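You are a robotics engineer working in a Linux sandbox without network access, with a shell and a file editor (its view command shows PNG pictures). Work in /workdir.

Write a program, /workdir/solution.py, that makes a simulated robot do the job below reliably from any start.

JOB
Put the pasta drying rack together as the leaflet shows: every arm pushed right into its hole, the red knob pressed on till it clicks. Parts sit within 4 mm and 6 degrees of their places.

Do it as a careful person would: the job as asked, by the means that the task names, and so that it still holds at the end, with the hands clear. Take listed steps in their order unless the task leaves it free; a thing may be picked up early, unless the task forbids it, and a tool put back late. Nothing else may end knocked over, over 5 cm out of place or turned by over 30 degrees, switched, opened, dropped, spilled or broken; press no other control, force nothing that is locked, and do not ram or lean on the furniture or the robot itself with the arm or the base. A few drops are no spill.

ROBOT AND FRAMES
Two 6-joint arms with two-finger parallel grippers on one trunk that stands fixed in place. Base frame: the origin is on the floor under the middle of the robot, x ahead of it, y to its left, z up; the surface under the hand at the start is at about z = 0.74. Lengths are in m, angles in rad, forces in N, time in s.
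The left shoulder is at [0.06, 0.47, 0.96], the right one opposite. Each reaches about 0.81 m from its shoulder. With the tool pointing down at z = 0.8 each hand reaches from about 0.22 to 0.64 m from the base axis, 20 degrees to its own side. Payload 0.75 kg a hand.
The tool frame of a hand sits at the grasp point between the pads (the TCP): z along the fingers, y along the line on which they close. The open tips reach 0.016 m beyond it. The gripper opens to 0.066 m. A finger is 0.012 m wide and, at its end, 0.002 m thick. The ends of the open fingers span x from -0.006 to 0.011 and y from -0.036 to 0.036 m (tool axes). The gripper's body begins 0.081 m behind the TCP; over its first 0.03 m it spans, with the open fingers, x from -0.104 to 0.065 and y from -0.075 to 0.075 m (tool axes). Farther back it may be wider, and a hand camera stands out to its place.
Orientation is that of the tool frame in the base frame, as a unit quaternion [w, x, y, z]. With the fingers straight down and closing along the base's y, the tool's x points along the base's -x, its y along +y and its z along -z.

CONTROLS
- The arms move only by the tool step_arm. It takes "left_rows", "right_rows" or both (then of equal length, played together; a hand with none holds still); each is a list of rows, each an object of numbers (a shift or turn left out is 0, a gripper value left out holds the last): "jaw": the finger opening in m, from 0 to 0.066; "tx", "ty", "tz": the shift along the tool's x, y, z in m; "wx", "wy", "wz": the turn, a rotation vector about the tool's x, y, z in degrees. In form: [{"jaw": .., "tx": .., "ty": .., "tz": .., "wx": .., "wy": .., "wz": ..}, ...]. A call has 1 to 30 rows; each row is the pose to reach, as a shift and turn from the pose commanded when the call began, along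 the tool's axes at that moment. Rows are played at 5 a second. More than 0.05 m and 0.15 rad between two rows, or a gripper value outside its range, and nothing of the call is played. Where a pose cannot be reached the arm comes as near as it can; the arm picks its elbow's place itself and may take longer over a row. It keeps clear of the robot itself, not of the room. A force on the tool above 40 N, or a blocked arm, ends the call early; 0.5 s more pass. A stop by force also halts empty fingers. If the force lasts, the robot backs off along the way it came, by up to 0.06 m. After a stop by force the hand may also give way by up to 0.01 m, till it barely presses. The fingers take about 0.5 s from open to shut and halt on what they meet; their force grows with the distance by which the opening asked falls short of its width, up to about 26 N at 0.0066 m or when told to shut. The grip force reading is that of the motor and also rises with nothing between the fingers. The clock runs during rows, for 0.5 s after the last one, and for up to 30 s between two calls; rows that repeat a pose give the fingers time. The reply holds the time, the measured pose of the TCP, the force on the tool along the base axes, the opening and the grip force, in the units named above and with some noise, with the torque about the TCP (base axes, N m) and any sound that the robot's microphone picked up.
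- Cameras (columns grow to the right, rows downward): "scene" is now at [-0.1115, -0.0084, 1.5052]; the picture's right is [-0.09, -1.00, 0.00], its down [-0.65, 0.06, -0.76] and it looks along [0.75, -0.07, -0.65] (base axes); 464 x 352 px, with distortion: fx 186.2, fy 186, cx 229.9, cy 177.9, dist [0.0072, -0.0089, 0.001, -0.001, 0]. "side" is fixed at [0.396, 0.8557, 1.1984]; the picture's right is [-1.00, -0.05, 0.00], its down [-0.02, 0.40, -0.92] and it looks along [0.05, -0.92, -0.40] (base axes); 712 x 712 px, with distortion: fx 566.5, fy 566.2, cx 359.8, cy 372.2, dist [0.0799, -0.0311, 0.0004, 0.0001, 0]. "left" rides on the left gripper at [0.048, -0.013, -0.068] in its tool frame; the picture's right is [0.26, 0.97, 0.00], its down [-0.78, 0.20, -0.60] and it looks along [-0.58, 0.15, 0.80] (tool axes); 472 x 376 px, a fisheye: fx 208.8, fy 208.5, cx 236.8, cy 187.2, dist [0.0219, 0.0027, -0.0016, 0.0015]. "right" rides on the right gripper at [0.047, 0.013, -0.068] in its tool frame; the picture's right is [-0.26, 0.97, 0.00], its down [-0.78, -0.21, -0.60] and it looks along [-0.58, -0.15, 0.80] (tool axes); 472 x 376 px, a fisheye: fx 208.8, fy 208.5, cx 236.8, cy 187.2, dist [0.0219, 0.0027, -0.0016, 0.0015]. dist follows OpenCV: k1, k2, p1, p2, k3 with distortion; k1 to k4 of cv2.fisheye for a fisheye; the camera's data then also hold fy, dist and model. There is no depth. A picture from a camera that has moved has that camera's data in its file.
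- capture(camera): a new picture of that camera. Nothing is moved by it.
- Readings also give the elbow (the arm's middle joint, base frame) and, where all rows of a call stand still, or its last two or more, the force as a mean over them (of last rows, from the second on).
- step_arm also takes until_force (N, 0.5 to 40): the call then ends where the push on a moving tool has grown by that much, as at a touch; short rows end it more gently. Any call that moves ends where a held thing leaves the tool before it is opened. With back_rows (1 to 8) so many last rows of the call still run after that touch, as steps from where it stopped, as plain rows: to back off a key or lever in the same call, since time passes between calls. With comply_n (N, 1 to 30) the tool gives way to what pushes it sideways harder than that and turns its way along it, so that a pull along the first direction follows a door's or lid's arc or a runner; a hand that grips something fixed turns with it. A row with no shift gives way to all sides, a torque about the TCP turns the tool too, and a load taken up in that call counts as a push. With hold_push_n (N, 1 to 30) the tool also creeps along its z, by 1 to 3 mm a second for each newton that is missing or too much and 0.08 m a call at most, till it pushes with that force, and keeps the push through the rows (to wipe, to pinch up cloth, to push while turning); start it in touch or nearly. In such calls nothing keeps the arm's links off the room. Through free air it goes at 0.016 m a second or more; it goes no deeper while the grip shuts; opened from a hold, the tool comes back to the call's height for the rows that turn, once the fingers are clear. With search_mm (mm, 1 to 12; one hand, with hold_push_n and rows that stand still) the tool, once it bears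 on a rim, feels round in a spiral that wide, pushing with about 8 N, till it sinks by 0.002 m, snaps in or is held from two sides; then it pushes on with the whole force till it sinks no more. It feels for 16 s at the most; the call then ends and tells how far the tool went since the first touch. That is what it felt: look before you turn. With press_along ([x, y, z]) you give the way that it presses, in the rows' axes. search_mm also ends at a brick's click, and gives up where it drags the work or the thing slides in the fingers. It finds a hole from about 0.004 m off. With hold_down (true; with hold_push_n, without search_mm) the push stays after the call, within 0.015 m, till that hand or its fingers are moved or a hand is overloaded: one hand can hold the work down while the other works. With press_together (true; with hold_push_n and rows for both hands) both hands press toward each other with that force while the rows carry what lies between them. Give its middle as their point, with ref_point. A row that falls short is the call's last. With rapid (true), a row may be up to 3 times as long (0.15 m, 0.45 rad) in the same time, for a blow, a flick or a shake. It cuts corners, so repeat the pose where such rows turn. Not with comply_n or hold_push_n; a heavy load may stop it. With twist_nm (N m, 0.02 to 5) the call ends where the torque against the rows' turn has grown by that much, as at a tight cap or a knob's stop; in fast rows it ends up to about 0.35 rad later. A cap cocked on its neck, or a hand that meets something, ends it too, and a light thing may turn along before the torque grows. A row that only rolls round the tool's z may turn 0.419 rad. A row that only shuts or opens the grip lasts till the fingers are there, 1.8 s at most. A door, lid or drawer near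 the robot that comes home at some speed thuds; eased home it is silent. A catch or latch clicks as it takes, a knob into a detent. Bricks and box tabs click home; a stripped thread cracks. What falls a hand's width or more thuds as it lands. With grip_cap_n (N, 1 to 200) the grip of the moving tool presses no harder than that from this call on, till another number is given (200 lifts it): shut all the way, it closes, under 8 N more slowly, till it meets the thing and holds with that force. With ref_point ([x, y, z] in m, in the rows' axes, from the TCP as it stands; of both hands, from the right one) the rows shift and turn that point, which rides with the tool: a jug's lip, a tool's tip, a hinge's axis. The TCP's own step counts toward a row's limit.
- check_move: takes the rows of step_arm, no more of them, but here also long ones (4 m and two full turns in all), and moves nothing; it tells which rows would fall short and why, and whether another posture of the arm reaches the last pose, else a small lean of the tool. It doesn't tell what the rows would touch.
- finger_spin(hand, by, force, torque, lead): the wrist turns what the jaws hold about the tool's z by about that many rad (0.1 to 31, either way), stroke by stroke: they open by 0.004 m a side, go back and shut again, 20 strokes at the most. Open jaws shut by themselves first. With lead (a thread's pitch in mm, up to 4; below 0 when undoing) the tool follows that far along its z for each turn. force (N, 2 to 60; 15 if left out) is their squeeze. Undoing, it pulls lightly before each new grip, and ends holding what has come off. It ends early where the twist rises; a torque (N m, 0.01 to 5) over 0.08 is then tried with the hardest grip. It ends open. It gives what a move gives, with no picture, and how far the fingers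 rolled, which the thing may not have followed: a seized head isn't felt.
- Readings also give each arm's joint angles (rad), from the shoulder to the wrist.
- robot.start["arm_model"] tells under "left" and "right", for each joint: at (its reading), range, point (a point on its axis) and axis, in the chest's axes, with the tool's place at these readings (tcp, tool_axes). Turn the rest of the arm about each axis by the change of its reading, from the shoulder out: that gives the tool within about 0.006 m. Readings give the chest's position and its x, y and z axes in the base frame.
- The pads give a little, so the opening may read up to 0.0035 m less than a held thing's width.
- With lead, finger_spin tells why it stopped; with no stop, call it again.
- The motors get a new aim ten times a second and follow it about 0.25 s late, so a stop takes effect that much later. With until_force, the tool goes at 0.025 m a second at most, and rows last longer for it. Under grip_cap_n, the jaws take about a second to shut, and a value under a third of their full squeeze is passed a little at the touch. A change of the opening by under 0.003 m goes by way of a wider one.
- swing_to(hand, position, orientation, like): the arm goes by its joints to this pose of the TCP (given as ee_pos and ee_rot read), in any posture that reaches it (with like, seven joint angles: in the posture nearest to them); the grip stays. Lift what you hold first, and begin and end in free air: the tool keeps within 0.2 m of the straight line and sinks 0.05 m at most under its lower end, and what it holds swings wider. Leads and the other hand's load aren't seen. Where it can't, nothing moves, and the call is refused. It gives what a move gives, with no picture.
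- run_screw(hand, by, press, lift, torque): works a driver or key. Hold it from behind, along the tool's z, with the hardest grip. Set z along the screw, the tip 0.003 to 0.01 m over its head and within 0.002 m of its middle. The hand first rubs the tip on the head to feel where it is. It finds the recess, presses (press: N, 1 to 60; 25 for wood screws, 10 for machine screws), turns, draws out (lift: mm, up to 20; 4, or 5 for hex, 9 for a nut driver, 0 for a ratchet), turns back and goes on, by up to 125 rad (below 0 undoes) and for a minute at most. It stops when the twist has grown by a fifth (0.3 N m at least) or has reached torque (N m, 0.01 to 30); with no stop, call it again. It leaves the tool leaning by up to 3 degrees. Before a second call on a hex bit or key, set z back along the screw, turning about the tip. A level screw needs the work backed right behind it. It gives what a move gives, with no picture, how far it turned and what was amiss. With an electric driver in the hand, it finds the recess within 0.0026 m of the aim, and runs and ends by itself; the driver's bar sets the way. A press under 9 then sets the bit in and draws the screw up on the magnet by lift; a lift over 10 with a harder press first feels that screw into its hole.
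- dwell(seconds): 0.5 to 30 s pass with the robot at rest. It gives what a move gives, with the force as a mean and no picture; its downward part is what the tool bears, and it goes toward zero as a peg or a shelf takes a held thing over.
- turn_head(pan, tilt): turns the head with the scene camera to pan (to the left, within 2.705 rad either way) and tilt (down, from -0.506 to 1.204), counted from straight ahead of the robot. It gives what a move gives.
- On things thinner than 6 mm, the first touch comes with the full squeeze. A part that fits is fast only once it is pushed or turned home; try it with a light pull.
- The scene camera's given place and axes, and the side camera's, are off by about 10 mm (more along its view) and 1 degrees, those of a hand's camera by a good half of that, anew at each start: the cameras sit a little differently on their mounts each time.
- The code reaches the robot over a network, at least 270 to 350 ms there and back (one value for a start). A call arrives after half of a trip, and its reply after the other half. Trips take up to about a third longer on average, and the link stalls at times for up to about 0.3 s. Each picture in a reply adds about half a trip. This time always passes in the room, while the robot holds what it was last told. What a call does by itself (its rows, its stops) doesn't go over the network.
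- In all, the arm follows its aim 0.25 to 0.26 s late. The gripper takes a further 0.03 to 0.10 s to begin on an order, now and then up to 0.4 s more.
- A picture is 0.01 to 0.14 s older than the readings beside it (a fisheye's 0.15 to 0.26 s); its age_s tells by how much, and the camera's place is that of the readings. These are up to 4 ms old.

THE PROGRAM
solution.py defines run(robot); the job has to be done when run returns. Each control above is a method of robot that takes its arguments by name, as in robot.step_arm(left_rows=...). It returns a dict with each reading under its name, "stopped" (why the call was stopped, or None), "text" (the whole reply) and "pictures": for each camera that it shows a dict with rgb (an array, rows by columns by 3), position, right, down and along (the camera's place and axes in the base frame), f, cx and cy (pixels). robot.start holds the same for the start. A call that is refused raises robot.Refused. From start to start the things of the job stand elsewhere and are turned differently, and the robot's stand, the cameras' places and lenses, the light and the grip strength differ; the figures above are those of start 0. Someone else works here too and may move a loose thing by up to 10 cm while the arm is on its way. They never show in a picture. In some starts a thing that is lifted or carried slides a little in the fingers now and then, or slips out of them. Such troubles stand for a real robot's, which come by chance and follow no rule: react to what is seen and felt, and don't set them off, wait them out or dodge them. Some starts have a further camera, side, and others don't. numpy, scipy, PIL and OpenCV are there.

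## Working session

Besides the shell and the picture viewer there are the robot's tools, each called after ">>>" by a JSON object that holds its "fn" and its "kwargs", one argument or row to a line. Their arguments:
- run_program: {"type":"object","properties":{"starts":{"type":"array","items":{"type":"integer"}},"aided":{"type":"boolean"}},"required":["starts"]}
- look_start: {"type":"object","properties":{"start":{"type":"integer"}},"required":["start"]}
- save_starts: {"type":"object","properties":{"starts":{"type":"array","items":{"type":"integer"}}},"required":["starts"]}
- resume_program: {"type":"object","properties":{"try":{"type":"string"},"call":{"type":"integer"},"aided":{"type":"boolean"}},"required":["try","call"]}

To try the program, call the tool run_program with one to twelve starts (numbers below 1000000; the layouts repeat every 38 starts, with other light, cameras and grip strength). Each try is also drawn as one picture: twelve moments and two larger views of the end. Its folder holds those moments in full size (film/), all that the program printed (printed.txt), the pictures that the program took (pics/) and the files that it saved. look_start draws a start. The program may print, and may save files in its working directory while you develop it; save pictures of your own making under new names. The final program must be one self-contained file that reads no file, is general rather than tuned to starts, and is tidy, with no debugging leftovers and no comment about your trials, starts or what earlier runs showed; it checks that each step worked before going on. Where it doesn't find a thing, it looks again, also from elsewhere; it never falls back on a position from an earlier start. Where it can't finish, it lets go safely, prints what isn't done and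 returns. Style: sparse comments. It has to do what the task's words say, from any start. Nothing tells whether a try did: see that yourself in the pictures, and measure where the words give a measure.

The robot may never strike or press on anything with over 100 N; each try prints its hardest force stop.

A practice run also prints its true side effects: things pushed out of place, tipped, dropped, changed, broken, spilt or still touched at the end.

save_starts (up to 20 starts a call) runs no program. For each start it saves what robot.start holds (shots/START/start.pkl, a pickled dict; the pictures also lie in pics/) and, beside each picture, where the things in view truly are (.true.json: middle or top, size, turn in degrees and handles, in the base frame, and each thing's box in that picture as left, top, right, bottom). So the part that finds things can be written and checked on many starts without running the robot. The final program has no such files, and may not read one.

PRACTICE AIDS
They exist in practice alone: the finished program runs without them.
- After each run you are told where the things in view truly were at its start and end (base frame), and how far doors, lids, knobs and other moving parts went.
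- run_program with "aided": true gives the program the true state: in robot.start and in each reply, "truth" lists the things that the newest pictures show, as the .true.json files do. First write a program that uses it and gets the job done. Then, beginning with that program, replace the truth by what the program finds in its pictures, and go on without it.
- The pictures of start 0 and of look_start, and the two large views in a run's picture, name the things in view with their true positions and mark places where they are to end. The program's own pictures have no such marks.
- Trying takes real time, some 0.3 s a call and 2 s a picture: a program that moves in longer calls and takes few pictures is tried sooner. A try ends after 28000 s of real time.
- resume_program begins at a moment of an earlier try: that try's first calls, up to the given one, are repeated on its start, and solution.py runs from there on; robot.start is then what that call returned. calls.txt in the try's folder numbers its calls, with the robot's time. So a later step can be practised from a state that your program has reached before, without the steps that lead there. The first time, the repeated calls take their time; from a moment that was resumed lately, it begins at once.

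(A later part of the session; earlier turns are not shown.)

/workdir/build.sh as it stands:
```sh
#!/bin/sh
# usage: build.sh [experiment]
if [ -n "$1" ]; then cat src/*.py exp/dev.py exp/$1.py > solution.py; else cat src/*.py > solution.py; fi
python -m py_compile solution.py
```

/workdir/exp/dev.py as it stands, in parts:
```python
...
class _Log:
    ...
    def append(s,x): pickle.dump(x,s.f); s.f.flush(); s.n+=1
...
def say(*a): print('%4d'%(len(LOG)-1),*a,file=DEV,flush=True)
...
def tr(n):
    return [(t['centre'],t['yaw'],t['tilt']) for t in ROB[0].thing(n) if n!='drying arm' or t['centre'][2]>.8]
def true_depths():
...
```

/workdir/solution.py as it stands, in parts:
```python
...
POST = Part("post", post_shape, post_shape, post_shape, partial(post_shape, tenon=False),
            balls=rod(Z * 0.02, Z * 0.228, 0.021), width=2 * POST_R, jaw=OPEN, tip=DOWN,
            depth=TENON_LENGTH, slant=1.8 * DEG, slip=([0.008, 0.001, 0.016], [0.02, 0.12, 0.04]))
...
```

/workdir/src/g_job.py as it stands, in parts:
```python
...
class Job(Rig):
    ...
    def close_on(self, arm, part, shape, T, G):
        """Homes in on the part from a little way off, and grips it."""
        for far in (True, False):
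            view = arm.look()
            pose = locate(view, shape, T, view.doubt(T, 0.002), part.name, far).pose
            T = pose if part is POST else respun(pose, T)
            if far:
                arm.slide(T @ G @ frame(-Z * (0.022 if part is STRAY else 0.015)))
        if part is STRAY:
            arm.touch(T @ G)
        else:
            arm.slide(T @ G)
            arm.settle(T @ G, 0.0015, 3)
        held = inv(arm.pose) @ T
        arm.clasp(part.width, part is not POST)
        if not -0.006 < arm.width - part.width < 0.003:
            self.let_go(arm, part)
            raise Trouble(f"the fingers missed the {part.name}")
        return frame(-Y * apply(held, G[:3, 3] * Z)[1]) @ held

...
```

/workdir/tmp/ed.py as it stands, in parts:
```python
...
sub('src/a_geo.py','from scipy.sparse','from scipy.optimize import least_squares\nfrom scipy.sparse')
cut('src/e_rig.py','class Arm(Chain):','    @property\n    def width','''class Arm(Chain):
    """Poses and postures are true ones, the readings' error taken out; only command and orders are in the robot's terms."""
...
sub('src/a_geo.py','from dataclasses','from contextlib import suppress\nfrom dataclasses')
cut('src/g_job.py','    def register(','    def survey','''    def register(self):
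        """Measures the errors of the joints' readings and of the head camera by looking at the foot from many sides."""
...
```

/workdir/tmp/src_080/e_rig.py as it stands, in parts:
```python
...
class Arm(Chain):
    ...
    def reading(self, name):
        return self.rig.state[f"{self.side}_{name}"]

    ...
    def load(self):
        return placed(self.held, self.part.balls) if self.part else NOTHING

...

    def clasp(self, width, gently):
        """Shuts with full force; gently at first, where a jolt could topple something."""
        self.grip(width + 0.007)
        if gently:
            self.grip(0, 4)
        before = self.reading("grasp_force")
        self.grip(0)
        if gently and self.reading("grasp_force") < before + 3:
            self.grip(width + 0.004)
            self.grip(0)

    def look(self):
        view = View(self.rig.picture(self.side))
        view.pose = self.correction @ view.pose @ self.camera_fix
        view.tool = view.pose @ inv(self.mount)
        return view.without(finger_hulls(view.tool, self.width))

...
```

>>> {"fn": "resume_program", "kwargs": {
  "try": "081_start1160",
  "call": 430,
  "aided": true
}}

```text
start 1160: the program ran to its end; ended at 719 s after 19 calls; force stops 0; side effects: none; picture: runs/086_start1160/film.png
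truly, at the start (base frame, m): rack foot middle [0.411, -0.084, 0.753], turned -13.0 degrees; rack post middle [0.529, 0.305, 0.874], turned -81.0 degrees; drying arm middle [0.349, 0.185, 0.77], turned -76.0 degrees; drying arm middle [0.358, -0.339, 0.77], turned -97.0 degrees; drying arm middle [0.396, 0.196, 0.77], turned -76.0 degrees; drying arm middle [0.405, -0.345, 0.77], turned -97.0 degrees; drying arm middle [0.442, 0.208, 0.77], turned -76.0 degrees; drying arm middle [0.453, -0.351, 0.77], turned -97.0 degrees; drying arm middle [0.489, 0.22, 0.77], turned -76.0 degrees; drying arm middle [0.5, -0.357, 0.77], turned -97.0 degrees; top knob middle [0.631, -0.31, 0.773], turned -115.0 degrees; drying board middle [0.471, 0.215, 0.756], turned -76.0 degrees; drying board middle [0.481, -0.354, 0.754], turned -97.0 degrees
truly, at the end (base frame, m): rack foot middle [0.465, -0.033, 0.753], turned -123.0 degrees; rack post middle [0.465, -0.033, 0.867], turned 147.0 degrees; drying arm middle [0.349, 0.185, 0.77], turned -76.0 degrees; drying arm middle [0.409, 0.001, 0.848], turned -31.0 degrees; drying arm middle [0.396, 0.196, 0.77], turned -76.0 degrees; drying arm middle [0.499, 0.024, 0.881], turned -121.0 degrees; drying arm middle [0.4, -0.047, 0.898], turned 12.0 degrees; drying arm middle [0.523, -0.069, 0.914], turned 148.0 degrees; drying arm middle [0.479, -0.098, 0.865], turned 102.0 degrees; drying arm middle [0.501, -0.357, 0.77], turned -97.0 degrees; top knob middle [0.631, -0.31, 0.773], turned -115.0 degrees; drying board middle [0.471, 0.215, 0.756], turned -76.0 degrees; drying board middle [0.481, -0.354, 0.754], turned -97.0 degrees; pasta rack leaflet middle [0.854, -0.081, 0.873], turned -89.0 degrees
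start {0: 28.4, 1: 28.9, 2: 29.0, 3: 27.9, 4: 29.3} [([0.472, -0.039, 0.867], 56.0, 0)] [([0.472, -0.039, 0.753], 146.0, 0)]
431 [0.4702, -0.0367, 0.9755] w 0.0655 {0: 28.4, 1: 28.9, 2: 29.0, 3: 27.9, 4: 29.3} [([0.472, -0.039, 0.867], 56.0, 0)] [([0.472, -0.039, 0.753], 146.0, 0)]
432 [0.4711, -0.0369, 0.9741] w 0.0465 {0: 28.4, 1: 28.9, 2: 29.0, 3: 27.9, 4: 29.3} [([0.472, -0.039, 0.867], 56.0, 0)] [([0.472, -0.039, 0.753], 146.0, 0)]
433 [0.4712, -0.0369, 0.9739] w 0.0394 {0: 28.4, 1: 28.7, 2: 29.0, 3: 28.9, 4: 27.0} [([0.472, -0.039, 0.868], 56.0, 0)] [([0.472, -0.039, 0.753], 146.0, 0)]
434 [0.469, -0.0384, 0.9716] w 0.0391 {0: 28.6, 1: 28.4, 2: 28.7, 3: 28.7, 4: 25.7} [([0.471, -0.036, 0.87], 110.0, 1)] [([0.469, -0.036, 0.753], -161.0, 0)]
435 [0.467, -0.0308, 0.9674] w 0.0391 {0: 28.7, 1: 28.7, 2: 28.5, 3: 28.1, 4: 26.5} [([0.467, -0.03, 0.868], 147.0, 2)] [([0.465, -0.033, 0.753], -123.0, 0)]
436 [0.4666, -0.0304, 0.9673] w 0.0391 {0: 28.7, 1: 28.7, 2: 28.1, 3: 28.2, 4: 27.8} [([0.467, -0.03, 0.868], 147.0, 2)] [([0.465, -0.033, 0.753], -123.0, 0)]
437 [0.4663, -0.03, 0.9673] w 0.0473 {0: 29.5, 1: 28.5, 2: 28.6, 3: 28.5, 4: 26.7} [([0.465, -0.033, 0.867], 147.0, 0)] [([0.465, -0.033, 0.753], -123.0, 0)]
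438 [0.4663, -0.03, 0.9674] w 0.0660 {0: 29.5, 1: 28.5, 2: 28.6, 3: 28.5, 4: 26.7} [([0.465, -0.033, 0.867], 147.0, 0)] [([0.465, -0.033, 0.753], -123.0, 0)]
439 [0.4688, -0.0631, 1.005] w 0.0660 {0: 29.5, 1: 28.5, 2: 28.6, 3: 28.5, 4: 26.7} [([0.465, -0.033, 0.867], 147.0, 0)] [([0.465, -0.033, 0.753], -123.0, 0)]
```

```bash
cd /workdir && cat > exp/replay2.py <<'E'
def show(r,tag):
    r.capture(camera='scene'); print(tag,true_depths(),tr('rack post'),tr('rack foot'))
def main(r):
    R=pickle.load(open('/workdir/tmp/mined/081_start1160.pkl','rb'))
    show(r,'start')
    for c in range(431,433):
        n,k,o=R[c]; p=getattr(r,n)(**k)
    def grip(j,f=200):
        p=r.step_arm(right_rows=[{'jaw':j}]*2,grip_cap_n=f); return 'w %.4f g %.0f t %.1f'%(p['right_width'],p['right_grasp_force'],p['t'])
    def side(d): r.step_arm(right_rows=[{'ty':d}]*2)
    for d in (0,0.003,-0.006,0.003):
        side(d)
        show(r,'gentle '+grip(0,4)); show(r,'  full '+grip(0)); show(r,'  open '+grip(0.047))
    for d in (0,0.003,-0.006,0.003):
        side(d)
        show(r,'hard '+grip(0)); show(r,'  open '+grip(0.047))
E
./build.sh replay2
```

```text
(no output)
```

>>> {"fn": "resume_program", "kwargs": {
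  "try": "081_start1160",
  "call": 430,
  "aided": true
}}

```text
start 1160: the program ran to its end; ended at 746 s after 51 calls; force stops 0; side effects: none; picture: runs/087_start1160/film.png
truly, at the start (base frame, m): rack foot middle [0.411, -0.084, 0.753], turned -13.0 degrees; rack post middle [0.529, 0.305, 0.874], turned -81.0 degrees; drying arm middle [0.349, 0.185, 0.77], turned -76.0 degrees; drying arm middle [0.358, -0.339, 0.77], turned -97.0 degrees; drying arm middle [0.396, 0.196, 0.77], turned -76.0 degrees; drying arm middle [0.405, -0.345, 0.77], turned -97.0 degrees; drying arm middle [0.442, 0.208, 0.77], turned -76.0 degrees; drying arm middle [0.453, -0.351, 0.77], turned -97.0 degrees; drying arm middle [0.489, 0.22, 0.77], turned -76.0 degrees; drying arm middle [0.5, -0.357, 0.77], turned -97.0 degrees; top knob middle [0.631, -0.31, 0.773], turned -115.0 degrees; drying board middle [0.471, 0.215, 0.756], turned -76.0 degrees; drying board middle [0.481, -0.354, 0.754], turned -97.0 degrees
truly, at the end (base frame, m): rack foot middle [0.472, -0.039, 0.753], turned 146.0 degrees; rack post middle [0.472, -0.039, 0.867], turned 56.0 degrees; drying arm middle [0.349, 0.185, 0.77], turned -76.0 degrees; drying arm middle [0.508, 0.017, 0.848], turned -123.0 degrees; drying arm middle [0.396, 0.196, 0.77], turned -76.0 degrees; drying arm middle [0.528, -0.074, 0.881], turned 148.0 degrees; drying arm middle [0.458, 0.026, 0.898], turned -78.0 degrees; drying arm middle [0.434, -0.094, 0.914], turned 55.0 degrees; drying arm middle [0.407, -0.05, 0.865], turned 10.0 degrees; drying arm middle [0.501, -0.357, 0.77], turned -97.0 degrees; top knob middle [0.631, -0.31, 0.773], turned -115.0 degrees; drying board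 middle [0.471, 0.215, 0.756], turned -76.0 degrees; drying board middle [0.481, -0.354, 0.754], turned -97.0 degrees; pasta rack leaflet middle [0.854, -0.081, 0.873], turned -89.0 degrees
, 0)]
gentle w 0.0400 g 4 t 704.8 {0: 28.7, 1: 28.7, 2: 28.5, 3: 29.1, 4: 27.8} [([0.473, -0.038, 0.868], 56.0, 0)] [([0.472, -0.039, 0.753], 146.0, 0)]
  full w 0.0396 g 32 t 706.6 {0: 28.7, 1: 28.7, 2: 29.0, 3: 29.1, 4: 27.8} [([0.473, -0.038, 0.868], 56.0, 0)] [([0.472, -0.039, 0.753], 146.0, 0)]
  open w 0.0466 g 0 t 708.7 {0: 28.3, 1: 28.7, 2: 27.5, 3: 29.4, 4: 28.6} [([0.472, -0.038, 0.867], 56.0, 0)] [([0.472, -0.039, 0.753], 146.0, 0)]
gentle w 0.0398 g 5 t 712.4 {0: 28.6, 1: 28.7, 2: 28.5, 3: 29.6, 4: 27.9} [([0.472, -0.04, 0.868], 56.0, 1)] [([0.472, -0.039, 0.753], 146.0, 0)]
  full w 0.0393 g 32 t 714.2 {0: 27.9, 1: 28.9, 2: 29.1, 3: 28.3, 4: 29.2} [([0.472, -0.041, 0.868], 56.0, 1)] [([0.472, -0.039, 0.753], 146.0, 0)]
  open w 0.0473 g 0 t 716.3 {0: 28.4, 1: 28.9, 2: 28.1, 3: 28.9, 4: 29.3} [([0.472, -0.039, 0.867], 56.0, 0)] [([0.472, -0.039, 0.753], 146.0, 0)]
gentle w 0.0396 g 4 t 720.4 {0: 28.4, 1: 28.9, 2: 28.4, 3: 28.9, 4: 28.4} [([0.472, -0.039, 0.868], 56.0, 0)] [([0.472, -0.039, 0.753], 146.0, 0)]
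  full w 0.0391 g 31 t 722.2 {0: 29.3, 1: 28.9, 2: 28.4, 3: 28.9, 4: 27.9} [([0.472, -0.039, 0.868], 56.0, 0)] [([0.472, -0.039, 0.753], 146.0, 0)]
  open w 0.0471 g 0 t 724.2 {0: 28.4, 1: 28.9, 2: 29.0, 3: 29.1, 4: 29.3} [([0.472, -0.039, 0.867], 56.0, 0)] [([0.472, -0.039, 0.753], 146.0, 0)]
hard w 0.0391 g 33 t 727.6 {0: 28.3, 1: 29.1, 2: 29.0, 3: 28.4, 4: 29.1} [([0.472, -0.04, 0.868], 56.0, 0)] [([0.472, -0.039, 0.753], 146.0, 0)]
  open w 0.0473 g 0 t 729.4 {0: 29.0, 1: 28.9, 2: 29.0, 3: 28.7, 4: 28.7} [([0.472, -0.039, 0.867], 56.0, 0)] [([0.472, -0.039, 0.753], 146.0, 0)]
hard w 0.0394 g 32 t 732.7 {0: 28.1, 1: 28.9, 2: 29.0, 3: 28.7, 4: 29.3} [([0.472, -0.039, 0.868], 56.0, 0)] [([0.472, -0.039, 0.753], 146.0, 0)]
  open w 0.0475 g 0 t 734.7 {0: 28.8, 1: 28.9, 2: 27.5, 3: 30.0, 4: 28.0} [([0.472, -0.038, 0.867], 56.0, 0)] [([0.472, -0.039, 0.753], 146.0, 0)]
hard w 0.0391 g 34 t 737.9 {0: 29.1, 1: 28.9, 2: 28.5, 3: 29.2, 4: 28.2} [([0.472, -0.04, 0.868], 57.0, 1)] [([0.472, -0.039, 0.753], 146.0, 0)]
  open w 0.0473 g 0 t 739.9 {0: 28.4, 1: 28.9, 2: 29.0, 3: 28.5, 4: 28.7} [([0.472, -0.039, 0.867], 56.0, 0)] [([0.472, -0.039, 0.753], 146.0, 0)]
hard w 0.0391 g 33 t 743.2 {0: 28.6, 1: 28.1, 2: 28.5, 3: 29.2, 4: 28.5} [([0.472, -0.04, 0.868], 56.0, 1)] [([0.472, -0.039, 0.753], 146.0, 0)]
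  open w 0.0473 g 0 t 745.2 {0: 28.4, 1: 29.1, 2: 29.0, 3: 28.5, 4: 28.1} [([0.472, -0.039, 0.867], 56.0, 0)] [([0.472, -0.039, 0.753], 146.0, 0)]
```

```bash
cd /workdir && cat > exp/replay3.py <<'E'
def show(r,tag):
    r.capture(camera='scene'); say(tag,true_depths(),tr('rack post'))
def main(r):
    R=pickle.load(open('/workdir/tmp/mined/081_start1160.pkl','rb'))
    show(r,'start')
    for c in range(431,433):
        n,k,o=R[c]; p=getattr(r,n)(**k)
    def grip(j,f=200): r.step_arm(right_rows=[{'jaw':j}]*2,grip_cap_n=f)
    at=np.zeros(2)
    for mode in ('gentle','hard'):
        g=np.random.default_rng(1)
        for k in range(30):
            to=g.uniform(-1,1,2)*[0.003,0.003]*(k>0); d=to-at; at=to
            r.step_arm(right_rows=[{'tx':float(d[0]),'ty':float(d[1]),'jaw':0.047}]*2,grip_cap_n=200)
            if k%3==0: show(r,'%s %d'%(mode,k))
            if mode=='gentle': grip(0,4)
            grip(0); grip(0.047)
        show(r,mode+' end')
E
./build.sh replay3
```

```text
(no output)
```

>>> {"fn": "resume_program", "kwargs": {
  "try": "081_start1160",
  "call": 430,
  "aided": true
}}

```text
start 1160: the program ran to its end; ended at 1025 s after 235 calls; force stops 0; side effects: none; picture: runs/088_start1160/film.png
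truly, at the start (base frame, m): rack foot middle [0.411, -0.084, 0.753], turned -13.0 degrees; rack post middle [0.529, 0.305, 0.874], turned -81.0 degrees; drying arm middle [0.349, 0.185, 0.77], turned -76.0 degrees; drying arm middle [0.358, -0.339, 0.77], turned -97.0 degrees; drying arm middle [0.396, 0.196, 0.77], turned -76.0 degrees; drying arm middle [0.405, -0.345, 0.77], turned -97.0 degrees; drying arm middle [0.442, 0.208, 0.77], turned -76.0 degrees; drying arm middle [0.453, -0.351, 0.77], turned -97.0 degrees; drying arm middle [0.489, 0.22, 0.77], turned -76.0 degrees; drying arm middle [0.5, -0.357, 0.77], turned -97.0 degrees; top knob middle [0.631, -0.31, 0.773], turned -115.0 degrees; drying board middle [0.471, 0.215, 0.756], turned -76.0 degrees; drying board middle [0.481, -0.354, 0.754], turned -97.0 degrees
truly, at the end (base frame, m): rack foot middle [0.472, -0.039, 0.753], turned 146.0 degrees; rack post middle [0.472, -0.039, 0.867], turned 57.0 degrees; drying arm middle [0.349, 0.185, 0.77], turned -76.0 degrees; drying arm middle [0.51, 0.016, 0.848], turned -125.0 degrees; drying arm middle [0.396, 0.196, 0.77], turned -76.0 degrees; drying arm middle [0.528, -0.074, 0.881], turned 148.0 degrees; drying arm middle [0.456, 0.028, 0.897], turned -76.0 degrees; drying arm middle [0.432, -0.097, 0.914], turned 55.0 degrees; drying arm middle [0.406, -0.051, 0.865], turned 11.0 degrees; drying arm middle [0.501, -0.357, 0.77], turned -97.0 degrees; top knob middle [0.631, -0.31, 0.773], turned -115.0 degrees; drying board middle [0.471, 0.215, 0.756], turned -76.0 degrees; drying board middle [0.481, -0.354, 0.754], turned -97.0 degrees; pasta rack leaflet middle [0.854, -0.081, 0.873], turned -89.0 degrees
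```

```bash
cd /workdir && cat runs/088_start1160/dev.txt | cut -c1-150
```

```text
   1 start {0: 28.4, 1: 28.9, 2: 29.0, 3: 27.9, 4: 29.3} [([0.472, -0.039, 0.867], 56.0, 0)]
   5 gentle 0 {0: 28.4, 1: 28.9, 2: 29.0, 3: 27.9, 4: 29.3} [([0.472, -0.039, 0.867], 56.0, 0)]
  18 gentle 3 {0: 28.4, 1: 28.9, 2: 29.0, 3: 28.1, 4: 29.3} [([0.472, -0.039, 0.867], 56.0, 0)]
  31 gentle 6 {0: 28.4, 1: 28.9, 2: 28.1, 3: 28.9, 4: 29.3} [([0.472, -0.039, 0.867], 56.0, 0)]
  44 gentle 9 {0: 28.4, 1: 28.9, 2: 28.1, 3: 28.9, 4: 29.3} [([0.472, -0.039, 0.867], 56.0, 0)]
  57 gentle 12 {0: 28.4, 1: 28.9, 2: 28.1, 3: 28.9, 4: 29.3} [([0.472, -0.039, 0.867], 56.0, 0)]
  70 gentle 15 {0: 28.1, 1: 28.9, 2: 28.6, 3: 28.9, 4: 29.3} [([0.472, -0.039, 0.867], 57.0, 0)]
  83 gentle 18 {0: 28.8, 1: 28.7, 2: 28.0, 3: 30.0, 4: 28.0} [([0.472, -0.038, 0.867], 57.0, 0)]
  96 gentle 21 {0: 28.4, 1: 28.9, 2: 28.1, 3: 28.9, 4: 29.3} [([0.472, -0.039, 0.867], 56.0, 0)]
 109 gentle 24 {0: 28.4, 1: 28.9, 2: 28.1, 3: 28.9, 4: 28.7} [([0.472, -0.039, 0.867], 56.0, 0)]
 122 gentle 27 {0: 28.4, 1: 28.9, 2: 28.1, 3: 28.9, 4: 28.7} [([0.472, -0.039, 0.867], 56.0, 0)]
 134 gentle end {0: 28.4, 1: 28.9, 2: 28.1, 3: 27.9, 4: 29.3} [([0.472, -0.039, 0.867], 57.0, 0)]
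 136 hard 0 {0: 28.4, 1: 28.9, 2: 28.1, 3: 27.9, 4: 29.3} [([0.472, -0.039, 0.867], 57.0, 0)]
 146 hard 3 {0: 26.7, 1: 28.9, 2: 29.0, 3: 26.6, 4: 29.5} [([0.472, -0.039, 0.867], 57.0, 0)]
 156 hard 6 {0: 28.4, 1: 29.1, 2: 28.1, 3: 28.3, 4: 28.1} [([0.472, -0.039, 0.867], 56.0, 0)]
 166 hard 9 {0: 28.7, 1: 29.1, 2: 27.6, 3: 28.5, 4: 28.4} [([0.472, -0.039, 0.867], 56.0, 0)]
 176 hard 12 {0: 29.4, 1: 27.9, 2: 27.5, 3: 29.6, 4: 26.4} [([0.472, -0.038, 0.867], 56.0, 0)]
 186 hard 15 {0: 29.4, 1: 28.9, 2: 28.0, 3: 29.3, 4: 26.4} [([0.472, -0.038, 0.867], 57.0, 0)]
 196 hard 18 {0: 28.4, 1: 29.1, 2: 27.6, 3: 28.3, 4: 27.6} [([0.472, -0.039, 0.867], 56.0, 0)]
 206 hard 21 {0: 28.4, 1: 29.1, 2: 27.6, 3: 28.5, 4: 27.0} [([0.472, -0.039, 0.867], 56.0, 0)]
 216 hard 24 {0: 28.7, 1: 27.9, 2: 28.6, 3: 26.1, 4: 24.5} [([0.472, -0.039, 0.867], 57.0, 0)]
 226 hard 27 {0: 27.9, 1: 28.9, 2: 28.6, 3: 24.9, 4: 25.9} [([0.472, -0.039, 0.867], 57.0, 0)]
 235 hard end {0: 28.1, 1: 27.9, 2: 29.0, 3: 26.1, 4: 24.5} [([0.472, -0.039, 0.867], 57.0, 0)]
 235 END real=420 {'capture': 20, 'step_arm': 399}
```

```bash
cd /workdir; cat > tmp/r16.py <<'E'
import pickle,glob,os,numpy as np
n=0;fb=0;F=[]
for f in sorted(glob.glob('/workdir/tmp/mined/*.pkl')):
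    if int(os.path.basename(f)[:3])<66: continue
    R=pickle.load(open(f,'rb'))
    for c,(nm,k,o) in enumerate(R[:-3]):
        if k.get('grip_cap_n')==4:
            side='left' if 'left_rows' in k else 'right'; n+=1
            a,b=o[side+'_grasp_force'],R[c+1][2].get(side+'_grasp_force',0); F.append((a,b,o[side+'_width'],R[c+1][2].get(side+'_width',0)))
            if b<a+3: fb+=1; print(os.path.basename(f),c,a,b,o[side+'_width'],R[c+3][2].get(side+'_grasp_force'))
F=np.array(F); print(n,fb,np.percentile(F,[0,5,50,95,100],axis=0))
E
python3 tmp/r16.py | tail -30
```

```text
071_start1014.pkl 353 8.5 8.2 0.0088 22.7
071_start1014.pkl 499 8.0 8.0 0.0088 22.8
071_start1015.pkl 360 16.9 16.5 0.0086 33.0
081_start1154.pkl 268 25.0 24.1 0.0081 32.5
468 4 [[1.8000e+00 8.0000e+00 8.1000e-03 7.4000e-03]
 [3.2000e+00 2.0735e+01 1.0800e-02 1.0100e-02]
 [4.7000e+00 2.9350e+01 1.1400e-02 1.0600e-02]
 [1.1865e+01 3.3300e+01 3.4000e-02 3.3200e-02]
 [2.5000e+01 3.3800e+01 3.4300e-02 3.3500e-02]]
```

```bash
cd /workdir && python3 - <<'E'
p='src/e_rig.py'; s=open(p).read()
a=s.index('    def clasp('); b=s.index('    def look(')
s=s[:a]+'''    def clasp(self, width):
        """Shuts with full force, but gently at first: a jolt can topple parts and shake arms out of the post."""
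        self.grip(width + 0.007)
        self.grip(0, 4)
        before = self.reading("grasp_force")
        self.grip(0)
        if self.reading("grasp_force") < before + 3:
            self.grip(width + 0.004)
            self.grip(0)

'''+s[b:]
open(p,'w').write(s)
p='src/g_job.py'; s=open(p).read()
s=s.replace('arm.clasp(part.width, part is not POST)','arm.clasp(part.width)'); open(p,'w').write(s)
E
grep -n "clasp\|grip(0" src/*.py; ./build.sh; python3 tools/lint.py; cp -r src tmp/src_089; cp solution.py tmp/solution_089.py
```

```text
src/e_rig.py:200:    def clasp(self, width):
src/e_rig.py:203:        self.grip(0, 4)
src/e_rig.py:205:        self.grip(0)
src/e_rig.py:208:            self.grip(0)
src/f_joint.py:236:        self.arm.grip(0, 1)
src/g_job.py:294:        arm.clasp(part.width)
src/g_job.py:476:        arm.grip(0)
src/g_job.py:626:            arm.grip(0, 1)
unused def run
```

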